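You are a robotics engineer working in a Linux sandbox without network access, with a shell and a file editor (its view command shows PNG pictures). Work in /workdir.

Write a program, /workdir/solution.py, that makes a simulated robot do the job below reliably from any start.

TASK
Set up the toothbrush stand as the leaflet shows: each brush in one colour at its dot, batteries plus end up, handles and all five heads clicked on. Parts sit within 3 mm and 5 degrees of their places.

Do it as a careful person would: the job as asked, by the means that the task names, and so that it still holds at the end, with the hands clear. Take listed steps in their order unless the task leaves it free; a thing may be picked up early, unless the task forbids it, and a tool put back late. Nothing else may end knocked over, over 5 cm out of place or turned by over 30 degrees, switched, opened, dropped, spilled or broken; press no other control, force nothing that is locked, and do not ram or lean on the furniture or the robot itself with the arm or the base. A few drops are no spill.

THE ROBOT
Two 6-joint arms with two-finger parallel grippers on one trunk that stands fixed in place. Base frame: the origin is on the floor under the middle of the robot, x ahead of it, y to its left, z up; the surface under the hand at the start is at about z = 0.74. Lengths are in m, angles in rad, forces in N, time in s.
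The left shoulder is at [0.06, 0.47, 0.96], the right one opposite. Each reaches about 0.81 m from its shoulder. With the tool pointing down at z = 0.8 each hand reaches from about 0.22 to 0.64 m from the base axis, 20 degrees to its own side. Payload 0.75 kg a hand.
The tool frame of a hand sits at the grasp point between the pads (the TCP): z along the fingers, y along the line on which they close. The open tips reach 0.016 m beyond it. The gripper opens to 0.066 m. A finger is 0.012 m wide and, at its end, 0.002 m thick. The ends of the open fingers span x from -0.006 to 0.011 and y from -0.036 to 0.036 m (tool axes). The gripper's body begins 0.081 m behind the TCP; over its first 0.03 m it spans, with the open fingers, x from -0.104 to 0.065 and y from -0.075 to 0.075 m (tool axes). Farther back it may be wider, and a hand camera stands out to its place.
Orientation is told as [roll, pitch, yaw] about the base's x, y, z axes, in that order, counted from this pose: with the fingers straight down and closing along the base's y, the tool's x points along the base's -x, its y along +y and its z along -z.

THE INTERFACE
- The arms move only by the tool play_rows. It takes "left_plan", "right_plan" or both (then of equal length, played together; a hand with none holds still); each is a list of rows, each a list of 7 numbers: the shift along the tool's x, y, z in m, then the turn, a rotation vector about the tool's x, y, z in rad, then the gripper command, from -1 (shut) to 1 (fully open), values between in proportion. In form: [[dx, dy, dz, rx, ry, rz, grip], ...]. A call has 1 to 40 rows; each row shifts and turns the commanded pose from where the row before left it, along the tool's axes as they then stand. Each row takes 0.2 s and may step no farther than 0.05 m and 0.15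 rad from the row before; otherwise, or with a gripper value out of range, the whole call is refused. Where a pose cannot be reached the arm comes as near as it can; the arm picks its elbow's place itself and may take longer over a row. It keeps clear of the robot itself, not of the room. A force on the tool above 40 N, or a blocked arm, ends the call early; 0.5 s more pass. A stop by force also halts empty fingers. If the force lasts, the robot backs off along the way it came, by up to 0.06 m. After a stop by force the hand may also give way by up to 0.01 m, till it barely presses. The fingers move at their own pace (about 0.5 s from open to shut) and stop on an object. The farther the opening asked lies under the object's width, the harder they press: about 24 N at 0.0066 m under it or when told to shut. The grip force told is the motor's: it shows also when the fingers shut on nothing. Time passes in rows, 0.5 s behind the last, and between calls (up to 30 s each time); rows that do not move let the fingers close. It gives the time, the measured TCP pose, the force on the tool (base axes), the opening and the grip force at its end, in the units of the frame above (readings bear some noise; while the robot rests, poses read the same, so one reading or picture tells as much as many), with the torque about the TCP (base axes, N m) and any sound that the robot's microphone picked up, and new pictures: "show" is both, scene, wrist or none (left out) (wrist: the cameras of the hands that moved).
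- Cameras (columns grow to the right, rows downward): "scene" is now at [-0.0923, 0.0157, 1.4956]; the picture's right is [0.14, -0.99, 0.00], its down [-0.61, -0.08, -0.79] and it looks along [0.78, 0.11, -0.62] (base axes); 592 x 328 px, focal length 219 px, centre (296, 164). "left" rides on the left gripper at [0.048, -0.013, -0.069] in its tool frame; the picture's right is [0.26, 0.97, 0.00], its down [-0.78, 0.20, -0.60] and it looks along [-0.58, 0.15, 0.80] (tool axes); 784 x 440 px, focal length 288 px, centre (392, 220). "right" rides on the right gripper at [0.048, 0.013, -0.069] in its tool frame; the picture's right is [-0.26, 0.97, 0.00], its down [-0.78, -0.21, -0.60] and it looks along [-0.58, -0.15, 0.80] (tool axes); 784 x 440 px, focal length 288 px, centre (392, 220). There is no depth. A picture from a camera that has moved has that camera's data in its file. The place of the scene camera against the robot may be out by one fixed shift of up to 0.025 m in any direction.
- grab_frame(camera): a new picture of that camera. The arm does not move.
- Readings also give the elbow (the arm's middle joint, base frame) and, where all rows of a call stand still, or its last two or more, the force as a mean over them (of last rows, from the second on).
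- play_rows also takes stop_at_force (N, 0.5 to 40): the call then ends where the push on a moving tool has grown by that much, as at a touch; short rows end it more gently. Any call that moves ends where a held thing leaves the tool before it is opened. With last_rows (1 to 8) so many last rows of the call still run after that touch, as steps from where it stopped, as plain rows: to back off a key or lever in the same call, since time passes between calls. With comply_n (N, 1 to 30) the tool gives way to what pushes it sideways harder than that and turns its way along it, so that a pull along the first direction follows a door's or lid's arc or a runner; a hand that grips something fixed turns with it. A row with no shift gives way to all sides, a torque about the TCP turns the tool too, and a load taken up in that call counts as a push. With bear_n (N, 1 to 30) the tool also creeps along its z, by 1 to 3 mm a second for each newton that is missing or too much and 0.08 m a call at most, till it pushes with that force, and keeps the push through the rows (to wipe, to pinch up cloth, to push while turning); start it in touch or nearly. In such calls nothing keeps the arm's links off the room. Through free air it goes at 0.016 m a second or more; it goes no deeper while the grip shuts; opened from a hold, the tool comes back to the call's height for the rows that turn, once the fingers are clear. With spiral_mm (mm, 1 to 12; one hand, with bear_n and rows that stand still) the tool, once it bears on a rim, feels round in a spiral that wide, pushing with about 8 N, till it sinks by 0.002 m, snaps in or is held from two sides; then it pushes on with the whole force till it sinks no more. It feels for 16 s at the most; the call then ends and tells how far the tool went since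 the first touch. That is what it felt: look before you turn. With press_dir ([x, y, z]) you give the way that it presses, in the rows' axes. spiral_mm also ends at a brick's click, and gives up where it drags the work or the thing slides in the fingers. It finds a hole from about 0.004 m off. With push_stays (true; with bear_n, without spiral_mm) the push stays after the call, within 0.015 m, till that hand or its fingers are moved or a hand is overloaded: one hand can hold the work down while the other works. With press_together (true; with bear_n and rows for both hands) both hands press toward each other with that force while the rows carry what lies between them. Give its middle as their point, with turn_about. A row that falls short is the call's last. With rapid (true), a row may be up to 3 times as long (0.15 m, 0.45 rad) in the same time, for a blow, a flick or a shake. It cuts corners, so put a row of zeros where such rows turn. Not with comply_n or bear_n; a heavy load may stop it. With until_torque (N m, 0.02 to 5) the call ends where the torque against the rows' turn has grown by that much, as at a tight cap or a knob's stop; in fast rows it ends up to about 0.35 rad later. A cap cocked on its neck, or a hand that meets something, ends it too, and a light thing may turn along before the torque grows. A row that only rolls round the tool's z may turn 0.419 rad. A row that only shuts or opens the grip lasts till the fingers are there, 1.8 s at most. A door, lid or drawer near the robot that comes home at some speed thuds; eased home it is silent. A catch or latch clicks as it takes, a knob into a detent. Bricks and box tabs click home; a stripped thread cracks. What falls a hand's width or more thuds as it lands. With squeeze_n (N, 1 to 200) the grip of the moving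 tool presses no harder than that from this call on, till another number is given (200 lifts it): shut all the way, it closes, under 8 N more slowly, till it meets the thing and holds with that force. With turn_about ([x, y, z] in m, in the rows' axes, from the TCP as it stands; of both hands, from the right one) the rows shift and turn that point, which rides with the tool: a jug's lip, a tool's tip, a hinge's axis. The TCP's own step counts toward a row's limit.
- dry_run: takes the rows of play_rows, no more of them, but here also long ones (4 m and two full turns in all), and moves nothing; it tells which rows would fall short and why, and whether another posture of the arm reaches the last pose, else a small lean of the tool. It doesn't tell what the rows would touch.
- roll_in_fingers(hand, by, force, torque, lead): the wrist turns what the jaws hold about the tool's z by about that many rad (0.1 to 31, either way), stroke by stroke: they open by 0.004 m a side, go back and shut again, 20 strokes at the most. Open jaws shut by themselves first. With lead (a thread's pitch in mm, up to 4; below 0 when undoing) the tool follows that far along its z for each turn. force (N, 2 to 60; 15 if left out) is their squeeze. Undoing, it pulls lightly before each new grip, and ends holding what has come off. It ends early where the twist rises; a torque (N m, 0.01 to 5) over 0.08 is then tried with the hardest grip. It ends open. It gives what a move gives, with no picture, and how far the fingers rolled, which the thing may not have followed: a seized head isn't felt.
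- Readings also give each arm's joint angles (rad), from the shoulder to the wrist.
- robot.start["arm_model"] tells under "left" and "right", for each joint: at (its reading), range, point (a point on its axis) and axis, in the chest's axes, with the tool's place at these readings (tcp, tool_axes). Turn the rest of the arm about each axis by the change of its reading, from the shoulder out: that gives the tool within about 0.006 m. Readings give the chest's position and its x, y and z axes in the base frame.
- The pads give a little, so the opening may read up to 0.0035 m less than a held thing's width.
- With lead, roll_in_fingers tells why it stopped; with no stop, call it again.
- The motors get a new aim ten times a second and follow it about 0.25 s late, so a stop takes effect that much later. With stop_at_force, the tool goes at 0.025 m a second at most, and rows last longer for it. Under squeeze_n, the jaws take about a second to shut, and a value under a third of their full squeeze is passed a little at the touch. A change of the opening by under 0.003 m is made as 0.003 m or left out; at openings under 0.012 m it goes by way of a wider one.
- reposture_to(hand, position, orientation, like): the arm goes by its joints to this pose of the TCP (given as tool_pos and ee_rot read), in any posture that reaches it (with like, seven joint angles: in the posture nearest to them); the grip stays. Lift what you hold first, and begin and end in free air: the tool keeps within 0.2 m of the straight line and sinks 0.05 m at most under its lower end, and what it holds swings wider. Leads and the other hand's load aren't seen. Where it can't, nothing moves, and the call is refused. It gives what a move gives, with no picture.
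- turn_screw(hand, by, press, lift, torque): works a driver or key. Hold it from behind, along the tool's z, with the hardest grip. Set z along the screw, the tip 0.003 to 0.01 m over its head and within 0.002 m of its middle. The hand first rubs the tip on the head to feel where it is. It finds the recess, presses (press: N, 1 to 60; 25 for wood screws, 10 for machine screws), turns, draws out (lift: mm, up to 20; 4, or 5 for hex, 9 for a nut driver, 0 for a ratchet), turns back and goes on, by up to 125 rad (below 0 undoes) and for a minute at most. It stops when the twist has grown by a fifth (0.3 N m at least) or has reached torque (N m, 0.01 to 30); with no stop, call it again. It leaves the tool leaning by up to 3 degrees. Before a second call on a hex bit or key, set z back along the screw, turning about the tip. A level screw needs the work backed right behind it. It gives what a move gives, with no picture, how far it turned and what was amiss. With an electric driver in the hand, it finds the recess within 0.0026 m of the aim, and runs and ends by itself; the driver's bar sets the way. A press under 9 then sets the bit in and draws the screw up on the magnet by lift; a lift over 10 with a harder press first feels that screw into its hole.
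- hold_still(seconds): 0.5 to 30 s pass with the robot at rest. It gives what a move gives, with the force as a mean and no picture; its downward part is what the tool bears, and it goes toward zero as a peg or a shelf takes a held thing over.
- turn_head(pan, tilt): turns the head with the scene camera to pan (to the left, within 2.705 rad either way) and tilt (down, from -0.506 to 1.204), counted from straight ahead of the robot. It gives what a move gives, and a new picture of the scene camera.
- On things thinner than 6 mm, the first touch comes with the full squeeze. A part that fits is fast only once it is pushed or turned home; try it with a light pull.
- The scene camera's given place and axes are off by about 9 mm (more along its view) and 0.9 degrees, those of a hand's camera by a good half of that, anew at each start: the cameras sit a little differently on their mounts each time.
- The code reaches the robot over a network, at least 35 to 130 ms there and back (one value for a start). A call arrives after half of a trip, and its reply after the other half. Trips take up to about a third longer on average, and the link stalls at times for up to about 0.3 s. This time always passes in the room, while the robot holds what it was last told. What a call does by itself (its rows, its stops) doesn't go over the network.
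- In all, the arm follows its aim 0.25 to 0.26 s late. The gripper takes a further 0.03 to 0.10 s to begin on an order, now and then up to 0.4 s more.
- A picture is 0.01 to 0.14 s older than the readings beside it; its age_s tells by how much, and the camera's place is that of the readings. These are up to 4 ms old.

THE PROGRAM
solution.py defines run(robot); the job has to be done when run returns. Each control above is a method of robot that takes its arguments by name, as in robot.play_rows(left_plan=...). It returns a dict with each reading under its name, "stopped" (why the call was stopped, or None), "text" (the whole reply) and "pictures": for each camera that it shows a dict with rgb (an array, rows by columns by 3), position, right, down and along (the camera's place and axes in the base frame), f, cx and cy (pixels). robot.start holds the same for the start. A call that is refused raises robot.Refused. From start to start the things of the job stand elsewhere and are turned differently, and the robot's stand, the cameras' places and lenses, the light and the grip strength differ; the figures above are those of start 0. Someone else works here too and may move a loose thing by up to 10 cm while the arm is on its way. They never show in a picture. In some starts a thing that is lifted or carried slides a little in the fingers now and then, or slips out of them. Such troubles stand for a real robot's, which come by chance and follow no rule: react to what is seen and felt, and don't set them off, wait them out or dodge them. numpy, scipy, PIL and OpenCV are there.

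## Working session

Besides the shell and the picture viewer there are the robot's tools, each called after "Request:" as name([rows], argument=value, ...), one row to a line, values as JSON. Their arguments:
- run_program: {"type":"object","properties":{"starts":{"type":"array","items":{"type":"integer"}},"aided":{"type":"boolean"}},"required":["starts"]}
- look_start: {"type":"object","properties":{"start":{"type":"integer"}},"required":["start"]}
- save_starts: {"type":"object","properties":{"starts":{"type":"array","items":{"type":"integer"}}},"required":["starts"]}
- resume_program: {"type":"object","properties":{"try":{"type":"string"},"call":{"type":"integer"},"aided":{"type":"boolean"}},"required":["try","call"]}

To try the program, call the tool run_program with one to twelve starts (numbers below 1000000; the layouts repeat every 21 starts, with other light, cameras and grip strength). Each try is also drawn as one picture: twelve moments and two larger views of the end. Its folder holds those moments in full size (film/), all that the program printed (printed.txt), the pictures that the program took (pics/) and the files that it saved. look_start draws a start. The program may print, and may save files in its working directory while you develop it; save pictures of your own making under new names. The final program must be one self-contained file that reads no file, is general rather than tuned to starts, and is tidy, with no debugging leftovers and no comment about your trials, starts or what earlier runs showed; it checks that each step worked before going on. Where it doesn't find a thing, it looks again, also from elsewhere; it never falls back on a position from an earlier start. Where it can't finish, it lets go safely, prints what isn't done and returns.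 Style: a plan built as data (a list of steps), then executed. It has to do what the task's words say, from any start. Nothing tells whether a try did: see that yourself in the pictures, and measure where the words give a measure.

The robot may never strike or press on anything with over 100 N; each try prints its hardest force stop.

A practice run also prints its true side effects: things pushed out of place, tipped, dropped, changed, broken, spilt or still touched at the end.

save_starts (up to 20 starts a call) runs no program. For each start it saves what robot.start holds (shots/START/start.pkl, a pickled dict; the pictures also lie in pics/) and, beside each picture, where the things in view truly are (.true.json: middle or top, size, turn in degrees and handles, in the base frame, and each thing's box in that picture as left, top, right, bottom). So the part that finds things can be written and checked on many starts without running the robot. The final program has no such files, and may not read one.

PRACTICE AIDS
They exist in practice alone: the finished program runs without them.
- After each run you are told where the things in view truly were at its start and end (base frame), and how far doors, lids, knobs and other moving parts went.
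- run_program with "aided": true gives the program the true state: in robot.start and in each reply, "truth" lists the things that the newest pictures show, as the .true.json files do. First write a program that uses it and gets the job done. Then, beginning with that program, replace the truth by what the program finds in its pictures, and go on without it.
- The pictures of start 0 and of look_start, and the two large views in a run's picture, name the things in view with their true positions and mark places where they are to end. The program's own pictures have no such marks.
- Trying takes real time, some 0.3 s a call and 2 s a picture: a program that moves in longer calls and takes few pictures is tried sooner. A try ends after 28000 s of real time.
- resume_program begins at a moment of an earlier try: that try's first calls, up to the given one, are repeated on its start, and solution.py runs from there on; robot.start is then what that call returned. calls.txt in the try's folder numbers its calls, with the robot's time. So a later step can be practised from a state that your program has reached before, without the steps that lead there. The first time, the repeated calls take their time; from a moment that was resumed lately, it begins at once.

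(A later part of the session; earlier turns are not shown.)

```bash
cd /workdir; cat src/50_hand.py src/60_world.py
```

```text
# ------------------------------------------------------------------- hands

CAMERA_MOUNT = {
    "left": frame((0.0478, -0.0128, -0.0697), turn((-0.5436, -0.4187, 1.2645))),
    "right": frame((0.0478, 0.0128, -0.0697), turn((-0.4485, -0.5825, 1.7595)))}
STIFFNESS = np.array([130.0, 210.0, 210.0, 100.0, 150.0, 50.0])
# How far a command lies from its joint when that moves down or up, in rad.
SLACK = np.array([[-3, -31, -17, -3, -8, -3], [3, -5, 1, 3, 4, 3]]) * 1e-3
FAST, GENTLE, SLOW = 0.04, 0.015, 0.003
READ_JOINTS = [0, 1, 3, 4, 5, 6]
WHITE = 195.0


class Stopped(Trouble):
    """The robot ended a move early."""


class Hand:
    """One arm, steered joint by joint so that friction and sag are made up for."""

    def __init__(self, robot, side):
        self.robot, self.side, self.arm = robot, side, Arm(side)
        self.reply = robot.start
        self.mount = CAMERA_MOUNT[side]
        self.white = np.ones(3) * WHITE
        self.slack = SLACK.copy()
        self.way = np.zeros(6)
        self.command = self.aim = self.reading
        self.jaw = FULL_OPEN
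        self.parked, self.astray, self.sounds = False, False, ""
        self.load = self.grip = self.hold = self.width = self.match = self.open_view = None

    @property
    def reading(self):
        """The motors' angles, refined by the more finely told position of the tool."""
        angles = np.array(self.reply[self.side + "_joint angles"])[READ_JOINTS] * self.arm.sense
        rest = self.reply[self.side + "_tool_pos"] - self.arm.tool(angles)[:3, 3]
        return angles + np.linalg.lstsq(self.arm.jacobian(angles)[:3], rest, rcond=0.05)[0]

    @property
    def joints(self):
        return self.reading + self.arm.offsets

    @property
    def tool(self):
        """Where the tool is."""
        return self.arm.tool(self.joints)

    @property
    def goal(self):
        """Where the tool was last sent."""
        return self.arm.tool(self.aim + self.arm.offsets)

    @property
    def opening(self):
        return self.reply[self.side + "_opening"]

    def lag(self):
        """What a command needs beyond its aim, given the way each joint last went."""
        return self.slack.mean(0) + self.way * (self.slack[1] - self.slack[0]) / 2

    def play(self, commands, **options):
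        """Sends joint commands as rows."""
        grip = float(np.clip(2 * self.jaw / FULL_OPEN - 1, -1, 1))
        rows, joints = [], self.command
        before = self.arm.tool(joints)
        for command in commands:
            pieces = int(np.abs(command - joints).sum() / 0.05) + 1
            ends = np.linspace(joints, command, pieces + 1)[1:]
            for number, end in enumerate(ends, 1):
                step = invert(before) @ self.arm.tool(end)
                ahead = invert(before) @ self.arm.tool(ends[min(number, pieces - 1)])
                if (number == pieces or length(ahead[:3, 3]) > 0.048
                        or length(turn_vector(ahead[:3, :3])) > 0.145):
                    rows.append([*step[:3, 3].tolist(), *turn_vector(step[:3, :3]).tolist(), grip])
                    before = self.arm.tool(end)
            joints = command
        self.command = joints
        for first in range(0, len(rows), 40):
            self.reply = self.robot.play_rows(**{self.side + "_plan": rows[first:first + 40]},
                                              **options)
            self.sounds += str(self.reply.get("heard", ""))
            if self.reply["stopped"]:
                self.command, self.way = self.reading, np.zeros(6)
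                self.aim, self.astray = self.command, True
                raise Stopped(f"the {self.side} hand was stopped: {self.reply['stopped']}")

    def commands(self, path, pace):
        """Joint commands that take the arm through true joint angles at a pace a row."""
        path = np.vstack([self.aim, np.array(path) - self.arm.offsets])
        tools = [self.arm.tool(joints) for joints in path]
        steps = np.array([step_between(a, b) for a, b in zip(tools, tools[1:])])
        run = np.cumsum(np.r_[0, np.maximum(length(steps[:, :3]), 0.33 * length(steps[:, 3:]))
                              + 1e-9])
        marks = np.linspace(0, run[-1], int(run[-1] / pace) + 2)[1:]
        commands, anchor = [], self.aim
        for self.aim in np.array([np.interp(marks, run, column) for column in path.T]).T:
            moved = self.aim - anchor
            turned = (np.abs(moved) > 0.0015) | (moved * self.way > 0)
            self.way = np.where(turned, np.sign(moved), self.way)
            anchor = np.where(turned, self.aim, anchor)
            commands.append(self.aim + self.lag())
        self.parked = False
        return commands

    def line(self, start, end, stride=0.01):
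        """Joint angles along a straight move of the tool."""
        step = step_between(start, end)
        shares = np.linspace(0, 1, int(length(step * [1, 1, 1, 0.2, 0.2, 0.2]) / stride) + 2)
        joints = self.arm.joints(np.array([nudged(start, share * step) for share in shares[1:]]))
        return np.clip(joints, *(JOINT_RANGE + self.arm.offsets))

    def slide(self, tool, pace=GENTLE):
        commands = self.commands(self.line(self.goal, tool), pace)
        self.play(commands + commands[-1:])

    def learn(self, gain):
        """Mends the slack of each joint's present way by how far it missed its aim."""
        change = gain * np.clip(self.aim - self.reading, -0.012, 0.012)
        slack = self.slack + change * (0.75 + 0.25 * np.outer((-1, 1), self.way))
        self.slack = np.clip(slack, SLACK - 0.03, SLACK + 0.03)

    def settle(self, tool, way=-Z, tolerance=0.8 * MM, tries=3):
        """Comes to a pose along a way, every joint ending on a known side of its slack."""
        goal = self.arm.joints(tool)
        rate = np.linalg.solve(self.arm.jacobian(goal), np.r_[way, 0, 0, 0])
        sign = np.where(np.abs(rate) < 0.15, 1, np.sign(rate))
        back = goal - sign * np.maximum(np.abs(rate) * 0.01, 0.008)
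        for number in range(tries):
            commands = self.commands([back], GENTLE)
            commands += commands[-1:] + self.commands([goal], SLOW)
            self.play(commands + commands[-1:])
            miss = self.tool[:3, 3] - tool[:3, 3]
            if length(miss) > 0.025:
                raise Trouble(f"the {self.side} hand did not get to where it was sent")
            self.learn(0.5 if number else 0.8)
            if length(np.cross(miss, way)) < tolerance and abs(miss @ way) < 2.5 * MM:
                break

    def ease(self, command, rows):
        """Changes the command evenly over some rows, and waits for the arm."""
        self.play([*np.linspace(self.command, command, rows + 1)[1:], command])

    def push(self, tool, force):
        """Heads for a pose near by, with a force on top of the arm's own pull."""
        self.commands(self.line(self.goal, tool), SLOW)
        extra = self.arm.jacobian(self.joints)[:3].T @ force / STIFFNESS
        self.way = np.where(np.abs(extra) > 0.015, np.sign(extra), self.way)
        self.ease(self.aim + self.lag() + extra, 3)

    def haul(self, path):
        """Pulls something heavy through joint angles, adding what the arm gives."""
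        commands = self.commands(path, 0.006)
        self.play(commands + commands[-1:] * 2)
        for _ in range(3):
            if length(step_between(self.tool, self.goal)[:3]) > 0.006:
                self.ease(self.command + 0.7 * (self.aim - self.reading), 8)

    def relax(self):
        """Stops pushing, without moving."""
        self.aim, self.way = self.reading, np.zeros(6)
        end = self.aim + self.lag()
        self.ease(end, 2 + int(length(end - self.command) / 0.02))

    def set_jaw(self, opening, squeeze=200):
        self.jaw = min(opening, FULL_OPEN)
        self.play([self.command] * (3 if opening else 6), squeeze_n=squeeze)

    def reposture(self, tool):
        """Goes to a pose in free air, and makes the command known again."""
        self.aim, self.way = self.arm.joints(tool), np.zeros(6)
        if self.astray:
            self.slack = SLACK.copy()
        self.command, self.astray = self.aim, False
        like = np.insert(self.aim * self.arm.sense, 2, 0)
        angles = Rotation.from_matrix(tool[:3, :3] @ POINTING_DOWN).as_euler("xyz")
        self.reply = self.robot.reposture_to(hand=self.side, position=tool[:3, 3].tolist(),
                                             orientation=angles.tolist(), like=like.tolist())

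    def look(self):
        picture = self.robot.grab_frame(camera=self.side)["pictures"][self.side]
        return self.view(picture, self.reading, self.opening)

    def view(self, picture, reading, opening):
        view = View(picture, self.camera(reading), self.white)
        view.hand, view.reading, view.opening = self, reading, opening
        view.tool = self.arm.tool(reading + self.arm.offsets)
        view.hide_fingers(view.tool, opening)
        if opening > 0.9 * FULL_OPEN:
            self.open_view = view
        return view

    def camera(self, reading):
        return self.arm.tool(reading + self.arm.offsets) @ self.mount


# ------------------------------------------------------------- calibration

def loosened(information, noise):
    """An information matrix with a further covariance of noise on top."""
    return np.linalg.solve(np.eye(len(noise)) + information @ noise, information)


class Calibration:
    """Finds joint offsets and camera mounts from sightings of the resting stand."""

    SPREAD = np.r_[[0.04] * 6, [4 * MM] * 3, [0.5 * DEG] * 3]
    READING_NOISE = 0.001

    def __init__(self, hands):
        self.hands = hands
        self.errors = np.zeros((len(hands), 12))
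        self.places, self.sightings, self.mounts = [], [], []

    def new_place(self, pose):
        self.places.append(np.r_[pose[:2, 3], yaw_of(pose)])

    @property
    def place(self):
        x, y, yaw = self.places[-1]
        return level(x, y, TABLE, yaw)

    @staticmethod
    def slopes(hand, joints, point):
        """How a pose seen at a point is nudged by each of a hand's twelve errors."""
        tool, pivots, axes = hand.arm.chain(joints)
        pivots = np.vstack([pivots, [(tool @ hand.mount)[:3, 3]] * 3])
        axes = np.vstack([axes, tool[:3, :3].T])
        turns = np.vstack([np.cross(axes, point - pivots).T, axes.T])
        return np.c_[turns[:, :6], np.vstack([tool[:3, :3], np.zeros((3, 3))]), turns[:, 6:]]

    def note(self, view, found):
        slopes = self.slopes(view.hand, view.reading + view.hand.arm.offsets, found.pose[:3, 3])
        noise = (slopes[:, :6] @ slopes[:, :6].T * self.READING_NOISE ** 2
                 + np.linalg.inv(doubt(0.2, 0.04)))
        self.sightings.append((view.hand, view.reading, len(self.places) - 1,
                               invert(view.pose) @ found.pose, loosened(found.information, noise)))

    def note_fingers(self, hand, views):
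        """Takes in where a camera sits, from the fingers in the mean of its pictures."""
        mean = dict(views[0].picture, rgb=np.mean([view.raw for view in views], axis=0))
        fingers = Thing("fingers", "fingers", fingertips(views[0].opening), "finger", np.eye(4))
        found = fit(fingers, [View(mean, hand.mount, hand.white)], doubt(5, 0.7), 30)
        if found.match > 0.55:
            lever = np.eye(6)
            lever[:3, 3:] = np.cross(np.eye(3), hand.mount[:3, 3])
            weight = loosened(found.information, np.linalg.inv(doubt(0.2, 0.3)))
            errors = step_between(CAMERA_MOUNT[hand.side], invert(found.pose) @ hand.mount)
            self.mounts.append((self.hands.index(hand), errors, lever.T @ weight @ lever))

    def add(self, view, found):
        self.note(view, found)
        self.solve()

    def solve(self):
        for _ in range(4):
            self.improve()

    def improve(self):
        size = self.errors.size
        normal = np.diag(np.r_[np.tile(self.SPREAD ** -2.0, len(self.hands)),
                               np.ones(3 * len(self.places))])
        pull = -normal @ np.r_[self.errors.ravel(), np.zeros(3 * len(self.places))]
        for number, errors, weight in self.mounts:
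            span = slice(12 * number + 6, 12 * number + 12)
            normal[span, span] += weight
            pull[span] += weight @ (errors - self.errors[number, 6:])
        self.misses = []
        for hand, reading, place, seen, weight in self.sightings:
            x, y, yaw = self.places[place]
            pose = hand.camera(reading) @ seen
            miss = step_between(pose, level(x, y, TABLE, yaw))
            slopes = np.zeros((6, len(pull)))
            first = 12 * self.hands.index(hand)
            slopes[:, first:first + 12] = self.slopes(hand, reading + hand.arm.offsets, pose[:3, 3])
            slopes[[0, 1, 5], size + 3 * place + np.arange(3)] = -1
            self.misses.append(miss @ weight @ miss)
            weight = weight / (1 + self.misses[-1] / 20)
            normal += slopes.T @ weight @ slopes
            pull += slopes.T @ weight @ miss
        change = np.linalg.solve(normal, pull)
        self.errors += change[:size].reshape(self.errors.shape)
        self.places = list(self.places + change[size:].reshape(-1, 3))
        for hand, errors in zip(self.hands, self.errors):
            hand.arm.offsets = errors[:6].copy()
            hand.mount = nudged(CAMERA_MOUNT[hand.side], errors[6:])

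    def telling(self, hand, tools, point, count):
        """Those of the tool poses whose views together tell most about the errors."""
        slopes = [np.c_[self.slopes(hand, hand.arm.joints(tool), point), np.eye(6)[:, [0, 1, 5]]]
                  for tool in tools]
        gains = np.array([slope.T @ doubt(1.5, 0.3) @ slope for slope in slopes])
        known, chosen = np.diag(np.r_[self.SPREAD ** -2.0, 1, 1, 1]), []
        for _ in range(min(count, len(tools))):
            worth = np.linalg.slogdet(known + gains)[1]
            worth[chosen] = -np.inf
            chosen.append(int(worth.argmax()))
            known = known + gains[chosen[-1]]
        return tools[chosen]


# ------------------------------------------------------------ the workplace

CRUISE = 0.135


def kit():
    parts = []
    for colour in COLOURS:
        parts += [Thing(f"{colour} case", "case", case_shape(colour), colour),
                  Thing(f"{colour} handle", "handle", handle_shape(colour), colour),
                  Thing(f"{colour} ring", "ring", ring_shape(colour), colour)]
    parts += [Thing("tube", "tube", TUBE, "red"), Thing("cup", "cup", CUP, "yellow"),
              Thing("hood", "hood", HOOD, "clear")]
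    parts += [Thing("battery", "battery", BATTERY, "red") for _ in range(3)]
    return parts + [Thing("head", "head", HEAD, "white") for _ in range(5)]


class Workplace:
    """What stands where, and how the hands get about in it."""

    def __init__(self, robot):
        self.robot = robot
        self.hands = [Hand(robot, "left"), Hand(robot, "right")]
        self.stand = Thing("stand", "stand", STAND, "white")
        self.leaflet = Thing("leaflet", "leaflet", LEAFLET, "white")
        self.handle_board = Thing("handle board", "board", HANDLE_BOARD, "wood")
        self.peg_board = Thing("peg board", "board", PEG_BOARD, "wood")
        self.fixtures = [self.stand, self.leaflet, self.handle_board, self.peg_board]
        self.parts = kit()
        for part in self.parts:
            part.carrier = {"handle": self.handle_board, "ring": self.peg_board,
                            "head": self.peg_board}.get(part.kind)
        for head, peg in zip(self.parts[-len(HEAD_PEGS):], HEAD_PEGS):
            head.seat = peg

    def riders(self, carrier):
        return [part for part in self.parts if part.carrier is carrier and part.seat is not None]

    def put(self, thing, pose):
        """Puts a thing on the map, with all that rides on it."""
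        thing.pose = pose
        for rider in self.riders(thing):
            rider.pose = None if pose is None else pose @ rider.seat

    def things(self, *without):
        """Everything whose place is known and that no hand holds."""
        without = [*without, *(hand.load for hand in self.hands)]
        return [thing for thing in self.fixtures + self.parts
                if thing.pose is not None and thing not in without]

    @staticmethod
    def clearance(tools, balls, things, table=True):
        """For each tool pose, the least gap (up to 3 cm) from balls in its frame."""
        centres = balls[:, :3] @ np.swapaxes(tools[:, :3, :3], 1, 2) + tools[:, None, :3, 3]
        gaps = centres[..., 2] - (TABLE if table else 0)
        for thing in things:
            beyond = np.abs(localise(thing.pose, centres) - thing.shape.middle)
            near = np.all(beyond < thing.shape.high - thing.shape.middle + balls[:, 3:] + 0.03, -1)
            if near.any():
                gaps[near] = np.minimum(gaps[near], thing.distance(centres[near]))
        return np.minimum((gaps - balls[:, 3]).min(1), 0.03)

    @staticmethod
    def bulk(hand):
        """Balls for a hand's gripper and for what it holds."""
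        balls = gripper_balls(hand.opening)
        if hand.load:
            skin = carry(hand.hold, hand.load.shape.skin[::5])
            balls = np.vstack([balls, np.c_[skin, np.zeros(len(skin))]])
        return balls

    def route(self, hand, tool):
        """Joint paths up, across and down to a pose, no higher than is needed."""
        ends, balls, things = np.array([hand.goal, tool]), self.bulk(hand), self.things()
        tight = self.clearance(ends, balls, things) - MM
        lowest = [(carry(end, balls[:, :3])[:, 2] - balls[:, 3]).min() for end in ends]
        short = length(ends[0, :3, 3] - ends[1, :3, 3]) < 0.03
        for height in np.arange(TABLE + (0 if short else CRUISE), TABLE + 0.34, 0.02):
            up, down = (hand.line(end, shifted(end, Z * max(0, height - low)))
                        for end, low in zip(ends, lowest))
            across = np.linspace(up[-1], down[-1], int(np.abs(down[-1] - up[-1]).max() / 0.04) + 2)
            tools = np.array([hand.arm.tool(joints) for joints in across])
            away = length(tools[:, None, :3, 3] - ends[:, :3, 3])
            if np.all(self.clearance(tools, balls, things)
                      > np.minimum((tight + 0.3 * away).min(1), 0.022)):
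                break
        return up, across, [*down[::-1], hand.arm.joints(tool)]

    def move(self, hand, tool):
        paths = zip(self.route(hand, tool), (GENTLE, FAST, GENTLE))
        hand.play([command for path, pace in paths for command in hand.commands(path, pace)])

    def travel(self, hand, tool):
        """Moves a hand through free air, with the other one out of the way."""
        for other in self.hands:
            if other is not hand or (hand.astray and not hand.load):
                self.park(other)
        self.move(hand, tool)

    def park(self, hand, directly=False):
        if not hand.parked:
            rest = tool_pose((0.33, 0.55 * hand.arm.sign, 1.04), 0.3 * hand.arm.sign, 0)
            if not directly:
                self.move(hand, rest)
            hand.reposture(rest)
            hand.parked = True

    def viewpoints(self, hand, point, distances, floor=TABLE + 0.16, swings=range(-90, 91, 15),
                   tilts=range(-12, 37, 12)):
        """Free tool poses from which the camera sees a point below the fingertips."""
        bearing = np.arctan2(*(point - hand.arm.shoulder)[1::-1])
        sight = turn(Y * -15 * DEG) @ Z
        tools = np.array([tool_pose(point, bearing + swing * DEG, tilt * DEG)
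                          @ frame(-hand.mount[:3, 3] - distance * sight)
                          for distance in distances for swing in swings for tilt in tilts])
        tools = tools[(hand.arm.leeway(tools) > 0.05) & (tools[:, 2, 3] > floor)]
        return tools[self.clearance(tools, gripper_balls(FULL_OPEN), self.things()) > 0.029]

    def look_from(self, hand, tool):
        self.travel(hand, tool)
        hand.jaw = hand.jaw if hand.load else FULL_OPEN
        hand.play([hand.command] * 2)
        return hand.look()
```

```bash
cd /workdir; cat src/65_eyes.py src/70_grasps.py
```

```text
# ---------------------------------------------------------- finding things

ROUND = ("case", "battery", "ring", "cup")
SLIM = ("battery", "handle", "head")
RESTING = doubt((6, 6, 2), (0.4, 0.4, 12))
# Height of the patch of colour by which a part is first noticed.
PATCH_HEIGHT = {"battery": 35 * MM, "handle": 12 * MM, "tube": 68 * MM, "head": 30 * MM}
AROUND = np.array([X, Y, -X, -Y]) * 7 * MM


def patch_of(part):
    return Z * PATCH_HEIGHT.get(part.kind, part.shape.middle[2])


def resting_poses(part, fallen):
    """Poses about the origin in which a part can rest: upright, or else fallen over."""
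    if not fallen:
        yaws = [0] if part.kind in ROUND else range(0, 360 if part.kind != "hood" else 180, 30)
        return [level(0, 0, 0, yaw * DEG) for yaw in yaws]
    rolls = {"hood": (0, 90), "head": (90, 180, 270), "handle": (0, 90, 180, 270)}
    poses, skin = [], part.shape.skin - part.shape.middle
    for roll in rolls.get(part.kind, (0,)):
        leans = [turn(X * pitch * DEG) @ turn(Z * roll * DEG) for pitch in range(80, 101)]
        lean = max(leans, key=lambda rotation: (skin @ rotation[2]).min())
        poses += [frame(rotation=turn(Z * yaw * DEG) @ lean) for yaw in range(0, 360, 20)]
    poses.append(frame(rotation=turn(X * np.pi)))
    return [shifted(pose, -Z * (part.shape.skin @ pose[2, :3]).min()) for pose in poses]


class Eyes:
    """Keeps the workplace's map true to the pictures."""

    def __init__(self, place):
        self.place = place
        self.calibration = Calibration(place.hands)

    def first_glance(self):
        """Places stand and leaflet roughly, from the head's camera."""
        place = self.place
        picture = place.robot.turn_head(pan=0.0, tilt=0.8)["pictures"]["scene"]
        axes = np.array([picture["right"], picture["down"], picture["along"]]).T
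        view = View(picture, frame(picture["position"], Rotation.from_matrix(axes).as_matrix()),
                    np.ones(3) * WHITE)
        self.find_leaflet([view])
        ground = Ground((0.1, 0.9), (-0.55, 0.6), 0.008)
        white = ground.evidence([view], "white", TABLE + 0.02)
        _, x, y, yaw = ground.best_place([(white, slab_pattern(STAND, 0.035))],
                                         np.arange(0, 180, 4) * DEG, 0.24)
        place.stand.pose = level(x, y, TABLE, yaw)

    def find_leaflet(self, views):
        def foot_line(points):
            across, back = np.abs(points[..., 0]), points[..., 1]
            return ((across < 0.21) * (np.abs(back - 0.07) < 0.07) * 1.0
                    - (across < 0.21) * (np.abs(back + 0.02) < 0.02) * 2.0
                    - (np.abs(across - 0.27) < 0.04) * (np.abs(back) < 0.03))

        ground = Ground((0.45, 1.15), (-0.7, 0.8), 0.008)
        _, x, y, yaw = ground.best_place([(ground.evidence(views, "white", TABLE), foot_line)],
                                         np.arange(-135, -44, 3) * DEG, 0.32)
        self.place.leaflet.pose = level(x, y, TABLE, yaw)

    def spot_stand(self, view, shift, swing, flips=(0,)):
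        """Fits the stand in a view, within about a shift and a swing of where it was."""
        stand, top = self.place.stand, TABLE + STAND_TOP * MM
        ground = Ground(*(stand.pose[:2, 3:] + np.array([-1, 1]) * (shift + 0.22)), 0.004)
        layers = [(ground.evidence([view], "white", top), slab_pattern(STAND))] * 3
        layers += [(np.maximum(ground.evidence([view], colour, top), 0),
                    spot_pattern(SOCKET_X[colour] * MM, -29 * MM, 6 * MM)) for colour in COLOURS]
        yaws = yaw_of(stand.pose) + np.arange(-swing, swing + DEG, 3 * DEG)
        fits = []
        for flip in flips:
            _, x, y, yaw = ground.best_place(layers, yaws + flip, 0.22)
            fits += [fit(stand.at(level(x, y, TABLE, yaw)), [view], doubt(20, 4), reach,
                         self.place.things(stand)) for reach in (12, 24)]
        fits = [found for found in fits if found.match > 0.6 and found.agreeing(COLOURS) > 0.6]
        return max(fits, key=lambda found: found.match, default=None)

    @staticmethod
    def balance(view, pose):
        """Takes the stand's top for the camera's white."""
        points = carry(pose, np.array([(x, y, STAND_TOP) for x in range(-180, 181, 3)
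                                       for y in range(-39, 40, 3)]) * MM)
        rgb = sample(view.raw, view.pixels(points[view.shows(points)])).astype(float)
        lit = rgb[(rgb.max(1) < CLIPPED) & (rgb.min(1) > 0.45 * np.median(rgb))]
        if len(lit) > 60:
            tint = np.median(lit / lit.mean(1, keepdims=True), axis=0)
            brightness = np.percentile((rgb / tint).max(1), 70)
            view.hand.white += 0.5 * (tint * brightness - view.hand.white)

    def calibrate(self):
        """Looks at the stand from many postures of both arms; gives the views."""
        place, calibration, views = self.place, self.calibration, []
        for hand in place.hands:
            tools = place.viewpoints(hand, place.stand.middle, (0.23, 0.28, 0.33))
            tools = list(calibration.telling(hand, tools, place.stand.middle, 10))
            while tools:
                nearest = np.abs(hand.arm.joints(np.array(tools)) - hand.joints).max(1).argmin()
                views.append(place.look_from(hand, tools.pop(nearest)))
                found = self.spot_stand(views[-1], 0.05, 12 * DEG, (0, np.pi))
                if found:
                    if not calibration.places:
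                        calibration.new_place(found.pose)
                    calibration.add(views[-1], found)
                    self.balance(views[-1], found.pose)
                    place.stand.pose = calibration.place
            calibration.note_fingers(hand, [view for view in views if view.hand is hand])
        if len(calibration.sightings) < 6:
            raise Trouble("the stand was not found")
        for reach in (14, 7, 4):
            calibration.solve()
            place.stand.pose, calibration.sightings = calibration.place, []
            views = [view.hand.view(view.picture, view.reading, view.opening) for view in views]
            for view in views:
                found = fit(place.stand, [view], doubt(reach / 2, reach / 12), reach)
                if found.match > 0.6:
                    calibration.note(view, found)
        calibration.solve()
        place.stand.pose = calibration.place
        return [view.hand.view(view.picture, view.reading, view.opening) for view in views]

    def views_of(self, thing, views, count=3):
        """The views that show a thing best."""
        others = self.place.things(thing)
        near = [view for view in views if view.shows(thing.middle[None])[0]]

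        def cost(view):
            end_on = angle_between(view.eye - thing.middle, thing.pose[:3, 2]) < 20 * DEG
            return length(view.eye - thing.middle) * (1 + (end_on and thing.kind in SLIM))

        return sorted(sorted(near, key=cost)[:2 * count], key=lambda view: cost(view)
                      / (0.05 + Outline(view, thing, others).share))[:count]

    def confirm(self, thing, views, prior=RESTING):
        """Fits a thing to its best views; gives how well they bear it out, and its pose."""
        near, things = self.views_of(thing, views), self.place.things()
        if not near:
            return 0, thing.pose
        pose = fit(thing, near, prior, 8, things).pose
        fits = [fit(thing.at(pose), [view], doubt(2.5, 1), 5, things) for view in near]
        merits = [found.merit(thing) for found in fits]
        counts = np.array([found.count for found in fits])
        return merits @ counts / (counts.sum() + 10), pose

    def table(self, cell, around=None, radius=0.17):
        """A map of what the hands can reach, or of the part of it around a point."""
        ground = Ground((0.18, 0.85), (-0.72, 0.8), cell)
        ground.open = np.min([length(ground.xy - hand.arm.shoulder[:2])
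                              for hand in self.place.hands], axis=0) < 0.82
        if around is not None:
            ground.open &= length(ground.xy - around[:2]) < radius
        if self.place.leaflet.pose is not None:
            across, back, _ = localise(self.place.leaflet.pose, ground.at(TABLE)).transpose(2, 0, 1)
            ground.open &= (back < 0.01) | (np.abs(across) > 0.2)
        return ground

    def chart_table(self, views):
        """Notes the rectangle of the table's top."""
        ground = Ground((0.1, 0.7), (-0.9, 0.95), 0.01)
        top = ground.evidence(views, "table", TABLE) > 0.3
        top = cv2.morphologyEx(top.astype(np.uint8), cv2.MORPH_OPEN, disc(2))
        _, labels, stats, _ = cv2.connectedComponentsWithStats(
            cv2.morphologyEx(top, cv2.MORPH_CLOSE, disc(3)))
        top = labels == 1 + stats[1:, 4].argmax()
        self.table_top = cv2.convexHull(ground.xy[top].astype(np.float32))

    def on_table(self, ground):
        return np.array([[cv2.pointPolygonTest(self.table_top, point, True) > 0.05
                          for point in row] for row in ground.xy.tolist()])

    def refind_stand(self):
        """Finds the stand after it was slid, with both cameras."""
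        place, calibration, fresh = self.place, self.calibration, True
        for hand in sorted(place.hands, key=lambda hand: hand.parked):
            tools = place.viewpoints(hand, place.stand.middle, (0.22, 0.27))
            for tool in calibration.telling(hand, tools, place.stand.middle, 2):
                view = place.look_from(hand, tool)
                found = self.spot_stand(view, 0.05, (30 if fresh else 6) * DEG)
                if found:
                    if fresh:
                        calibration.new_place(found.pose)
                    calibration.add(view, found)
                    place.put(place.stand, calibration.place)
                    fresh = False
        if fresh:
            raise Trouble("the stand was not found")

    def search(self, thing, where):
        """Looks for a thing that is not where it was: nearby first, then everywhere."""
        if thing is self.place.stand:
            return self.refind_stand()
        thing.carrier = thing.seat = None
        self.place.put(thing, None)
        if not (self.survey([], [thing], where) or self.survey([], [thing])):
            raise DeadEnd(f"the {thing.name} was not found")

    def find_board(self, board, seats, views, around):
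        """Finds a board by its wood and its filled seats, and the coloured parts in those."""
        place, ground = self.place, self.table(0.004, around, 0.26)
        wood = ground.evidence(views, "wood", TABLE + board.shape.height) * ground.open
        for other in place.things(board):
            wood[other.distance(ground.at(TABLE + 0.01)) < 0] = -1
        parts = [part for part in place.parts if part.carrier is board]
        fresh = [part for part in parts if part.seat is None]

        def spots(points):
            away = np.min([length(points[..., :2] - seat[:2, 3]) for seat in seats], axis=0)
            return (away < 0.028) * 0.25 - (away < 0.012) * 1.25

        layers = [(wood, slab_pattern(board.shape))] * 2 + [(wood, spots)] * bool(fresh)
        score, x, y, yaw = ground.best_place(layers, np.arange(0, 360, 3) * DEG, 0.15)
        if score < 0.3:
            return

        def sign(part, pose):
            return evidence(views, part.colour, carry(pose, patch_of(part) + AROUND)).sum()

        def signs(pose):
            return sum(max(sign(part, pose @ seat) for seat in
                           (seats if part in fresh else [part.seat])) for part in parts)

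        pose = max((level(x, y, TABLE, yaw + quarter * np.pi / 2) for quarter in
                    range(0, 4, 1 if board is place.handle_board else 2)), key=signs)
        place.put(board, self.confirm(board.at(pose), views, doubt((3, 3, 1), (0.2, 0.2, 2)))[1])
        for part in fresh:
            seat = max(seats, key=lambda seat: sign(part, board.pose @ seat))
            part.merit = self.confirm(part.at(board.pose @ seat), views,
                                      doubt((4, 4, 1), (0.2, 0.2, 2)))[0]
            if part.merit > 0.25:
                part.seat, part.pose = seat, board.pose @ seat

    def floor(self, points):
        """Height of the table, or of a board or the stand, under points."""
        heights = np.full(points.shape[:-1], TABLE)
        for thing in self.place.things():
            if thing.kind in ("board", "stand"):
                heights[thing.distance(points * [1, 1, 0] + Z * (TABLE + MM)) < 0] += thing.shape.height
        return heights

    def hunches(self, colour, height, views, around):
        """Unexplained points, at a height over the floor, that show a colour from all sides."""
        ground = self.table(0.004, around)
        points = ground.at(self.floor(ground.at(TABLE)) + height)
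        signs = np.full(ground.open.shape, -1, np.float32)
        views = [copy.copy(view) for view in views]
        for view in views:
            known = np.zeros_like(view.free)
            for thing in self.place.things():
                if thing.colour == colour and thing.kind != "stand":
                    view.hull(carry(thing.pose, thing.shape.skin), known)
            view.free = view.free & (1 - cv2.dilate(known, disc(4)))
        signs[ground.open] = evidence(views, colour, points[ground.open])
        likely = signs > -0.6
        for thing in self.place.things():
            signs[likely] -= 2 * (thing.distance(points[likely]) < 0.005)
        signs = cv2.GaussianBlur(np.maximum(signs, -1), (0, 0), 1)
        for _ in range(4):
            peak = np.unravel_index(signs.argmax(), signs.shape)
            if signs[peak] < -0.5:
                return
            away = length(points - points[peak])
            weights = np.maximum(signs - signs[peak] + 0.3, 0) * (away < 0.04)
            yield np.tensordot(weights, points, 2) / weights.sum()
            signs[away < 0.025] = -1

    def find_part(self, part, views, around=None):
        """Looks for a part, upright or fallen, wherever its colour shows."""
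        best, things = (0.33 if part.kind == "battery" else 0.42, None), self.place.things()
        for fallen in (False, True):
            poses = resting_poses(part, fallen)
            prior = doubt((8, 8, 2), (3, 3, 15)) if fallen else RESTING
            for point in self.hunches(part.colour, carry(poses[0], patch_of(part))[2], views, around):
                guesses = [part.at(shifted(pose, (point - carry(pose, patch_of(part))) * [1, 1, 0]
                                           + Z * self.floor(point))) for pose in poses]
                near = self.views_of(guesses[0], views, 2)
                fits = [fit(guess, near, prior, 8, things) for guess in guesses if near]
                for rough in sorted(fits, key=lambda found: -found.match)[:3]:
                    merit, pose = self.confirm(part.at(rough.pose), views, prior)
                    merit -= 0.12 * (1 - pose[2, 2])
                    if merit > best[0] and all(thing.distance(part.at(pose).middle) > 0
                                               for thing in things):
                        best = (merit, pose)
                if best[0] > 0.62:
                    break
            if best[0] > 0.62:
                break
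        part.merit, part.pose = best
        if part.pose is not None:
            part.carrier = None
        if part.kind == "tube" and part.pose is not None:
            self.read_tube(part, views)

    def read_tube(self, tube, views):
        """Turns the tube's pose so that its print lies on the front."""
        print_area = np.array([(x, -9, z) for x in range(-6, 7) for z in range(52, 72)]) * MM
        sides = []
        for pose in (tube.pose, tube.pose @ level(0, 0, 0, np.pi)):
            points, inks = carry(pose, print_area), []
            for view in views:
                if (angle_between(view.eye - tube.middle, -pose[:3, 1]) < 65 * DEG
                        and length(view.eye - tube.middle) < 0.45 and view.shows(points).all()
                        and not hidden(points[::37], view.eye, self.place.things(tube)).any()):
                    rgb = sample(view.rgb, view.pixels(points))
                    inks.append(np.std(rgb[:, 1] / (rgb[:, 0] + 0.02)))
            sides.append((np.median(inks) if inks else 0.045, pose))
        tube.inks = [side[0] for side in sides]
        tube.pose = max(sides, key=lambda side: side[0])[1]

    def interpret(self, views, wanted, around, last_round):
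        """Finds what it can of the wanted things."""
        place = self.place
        for board, seats in ((place.handle_board, HANDLE_HOLES), (place.peg_board, RING_POSTS)):
            if any(thing.pose is None and board in (thing, thing.carrier) for thing in wanted):
                self.find_board(board, seats, views, around)
        for part in wanted:
            if part.pose is None and part in place.parts and (last_round or not part.carrier):
                self.find_part(part, views, around)

    def survey(self, views, wanted, around=None):
        """Looks over the table, more closely each round, till the wanted things are found."""
        place, views = self.place, list(views)
        grid = Ground((0.27, 0.82), (-0.66, 0.76), 0.03).xy.reshape(-1, 2)
        cells = np.c_[grid, np.full(len(grid), TABLE + 0.03)]
        cells = cells[np.min([length(grid - hand.arm.shoulder[:2]) for hand in place.hands], 0) < 0.8]
        if around is not None:
            cells = cells[length(cells[:, :2] - around[:2]) < 0.16]
        spots = cells[np.all(np.round(cells[:, :2] / 0.03) % (4 if around is None else 2) == 0, 1)]

        def seen(view, limit):
            return (view.shows(cells) & (length(cells - view.eye) < limit)
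                    & ~hidden(cells, view.eye, place.things()))

        for limit, times in ((0.42, 1), (0.36, 2), (0.30, 3)):
            options = []
            for hand in place.hands:
                probe = copy.copy(hand.open_view)
                for spot in spots:
                    for tool in place.viewpoints(hand, spot, [limit - 0.1], swings=(-50, 0, 50)):
                        probe.pose = tool @ hand.mount
                        options.append((hand, tool, seen(probe, limit)))
            count = sum(seen(view, limit).astype(int) for view in views) + np.zeros(len(cells))
            chosen = []
            while options:
                gains = [(shown & (count < times)).sum() for _, _, shown in options]
                if max(gains) < 4:
                    break
                chosen.append(options.pop(int(np.argmax(gains))))
                count += chosen[-1][2]
            for hand, tool, _ in sorted(chosen, key=lambda o: (o[0].parked, o[0].side, o[1][1, 3])):
                views.append(place.look_from(hand, tool))
            if around is None:
                self.find_leaflet(views)
                self.chart_table(views)
            self.interpret(views[::-1], wanted, around, times == 3)
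            if all(thing.pose is not None for thing in wanted):
                return True
        return False



# ---------------------------------------------------------- choosing grasps

PINCH = np.array([3.7, 0, 10]) * MM
FINGERTIP = np.array([3.7, 0, 15.7]) * MM
TILTS = np.array([-45, -30, -15, 0, 8, 16, 24, 32, 40, 48, 56]) * DEG
AZIMUTHS = np.arange(0, 360, 10) * DEG
JAW_MARGIN = 5 * MM


@dataclass
class Grip:
    """Where to pinch a part, in mm and degrees.

    A flat place takes the tool at an azimuth, or half a turn from that.  A grip that
    is askew by up to some angle, and short of the part's axis, only serves to fetch it.
    """
    height: float
    width: float
    azimuth: float = None
    askew: float = 0
    short: float = 0


# The grips of each kind, best first.
GRIPS = {"case": [Grip(30, 26)],
         "battery": [Grip(47, 14.3), Grip(30, 14.3)],
         "handle": [Grip(68, 24)],
         "ring": [Grip(7.7, 21.6)],
         "head": [Grip(24, 12.1), Grip(36, 10.2), Grip(48, 8.2)],
         "hood": [Grip(70, 40, 90), Grip(74, 56, 90, askew=30, short=12)],
         "tube": [Grip(98, 8.2, 0), Grip(32, 28)],
         "cup": [Grip(64, 55.9), Grip(74, 56.8)]}
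RELAY = {"head": 1.0, "ring": 0.6, "tube": 0.1}
SQUEEZE = {"hood": 12, "tube": 10, "cup": 10}


@dataclass
class Move:
    """One hand takes a part by a grasp (the tool in the part's frame) to a pose."""
    hand: Hand
    grasp: np.ndarray
    grip: Grip
    goal: np.ndarray
    cost: float

    @property
    def width(self):
        return self.grip.width * MM


def stand_off(part, grasp):
    """How far the tool backs out along its fingers to be well clear of the part."""
    skin = localise(grasp, part.shape.skin)
    between = np.abs(skin[:, 0] - PINCH[0]) < 0.03
    return 0.028 - skin[between, 2].min(initial=0)


class Grasps:
    """Rates all ways to hold a part, by hand, grip, tilt and azimuth."""

    def __init__(self, place, part):
        self.place, self.part, self.grips = place, part, GRIPS[part.kind]
        self.tools = np.array([[[
            level(0, 0, 0, azimuth) @ tool_pose((-grip.short * MM, 0, grip.height * MM), 0, tilt)
            @ frame(-PINCH) for azimuth in AZIMUTHS] for tilt in TILTS] for grip in self.grips])
        self.own = np.zeros(self.tools.shape[:3])
        for number, grip in enumerate(self.grips):
            gaps = place.clearance(self.tools[number].reshape(-1, 4, 4),
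                                   gripper_balls(grip.width * MM), [part.at(np.eye(4))], table=False)
            fits = gaps.reshape(len(TILTS), -1) > -1.5 * MM
            awkward = 0.3 * number + ((TILTS - 16 * DEG) / (50 * DEG)) ** 2 + 0.5 * (TILTS < 0)
            self.own[number] = awkward[:, None]
            if grip.azimuth is not None:
                skew = np.abs(wrap(AZIMUTHS / DEG - grip.azimuth, 180))
                fits &= skew < grip.askew + 1
                self.own[number] += skew / 30
            if part.kind == "ring":
                self.own[number] += 1.5 * ramp(TILTS, 30 * DEG, 50 * DEG)[:, None]
            if part.kind == "head":
                self.own[number] += 0.5 * ramp(-np.sin(AZIMUTHS), 0.6, 0.9)
            self.own[number][~fits] = np.inf

    def costs(self, pose, things, exact=False):
        """What it costs to have the part in a pose, for every way to hold it."""
        costs = np.full((2, *self.own.shape), np.inf)
        things = [thing for thing in things
                  if length(thing.middle - pose[:3, 3]) < thing.shape.radius + 0.3]
        for side, hand in enumerate(self.place.hands):
            for number, grip in enumerate(self.grips):
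                tools = pose @ self.tools[number]
                leeway = np.minimum(hand.arm.leeway(tools.reshape(-1, 4, 4)),
                                    hand.arm.leeway(shifted(tools, Z * 0.04).reshape(-1, 4, 4)))
                leeway = leeway.reshape(tools.shape[:2])
                live = (leeway > 0.03) & np.isfinite(self.own[number])
                if not live.any() or (exact and grip.askew):
                    continue
                tools, balls = tools[live], gripper_balls(grip.width * MM + 2 * JAW_MARGIN)
                gaps = self.place.clearance(tools, balls, things)
                for shift in [*(Z * np.array([[0.02], [0.045], [0.075]])),
                              *(-tools[:, :3, 2] * np.array([[[0.02]], [[0.045]]]))]:
                    free = gaps > 0
                    gaps[free] = np.minimum(gaps[free], self.place.clearance(
                        shifted(tools, shift)[free], balls, things))
                cost = (2.5 * ramp(gaps, 12 * MM, 0) ** 2 + 1.5 * ramp(leeway[live], 0.3, 0) ** 2
                        + self.own[number][live])
                costs[side, number][live] = np.where(gaps > 0.5 * MM, cost, np.inf)
        return costs

    def join(self, starts, ends, goal, turns):
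        """The cheapest move between two cost tables, the goal turned by any of some steps."""
        totals = np.array([starts + np.roll(ends, -steps, axis=-1) for steps in turns])
        choice, side, *way = np.unravel_index(totals.argmin(), totals.shape)
        return Move(self.place.hands[side], self.tools[tuple(way)], self.grips[way[0]],
                    goal @ level(0, 0, 0, AZIMUTHS[turns[choice]]), totals.min())

    def turns(self):
        """The azimuth steps by which the part may be turned without a difference."""
        count = len(AZIMUTHS)
        return (range(count) if self.part.kind in ROUND
                else (0, count // 2) if self.part.kind == "hood" else (0,))

    def plan(self, goal, spots):
        """The moves that bring the part to a goal: directly, or by way of one of the spots."""
        things, anyhow = self.place.things(self.part), range(len(AZIMUTHS))
        starts, ends = self.costs(self.part.pose, things), self.costs(goal, things, True)
        best = [self.join(starts, ends, goal, self.turns())]
        for spot in spots if best[0].cost > 4 else ():
            middles = self.costs(spot, things)
            for steps in (0,) if self.part.kind in ROUND else anyhow:
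                there = np.roll(middles, -steps, axis=-1)
                moves = [self.join(starts, there, spot @ level(0, 0, 0, AZIMUTHS[steps]),
                                   anyhow if self.part.kind in ROUND else (0,)),
                         self.join(there, ends, goal, self.turns())]
                if sum(move.cost for move in moves) + 1 < sum(move.cost for move in best):
                    best = moves
        return best
```

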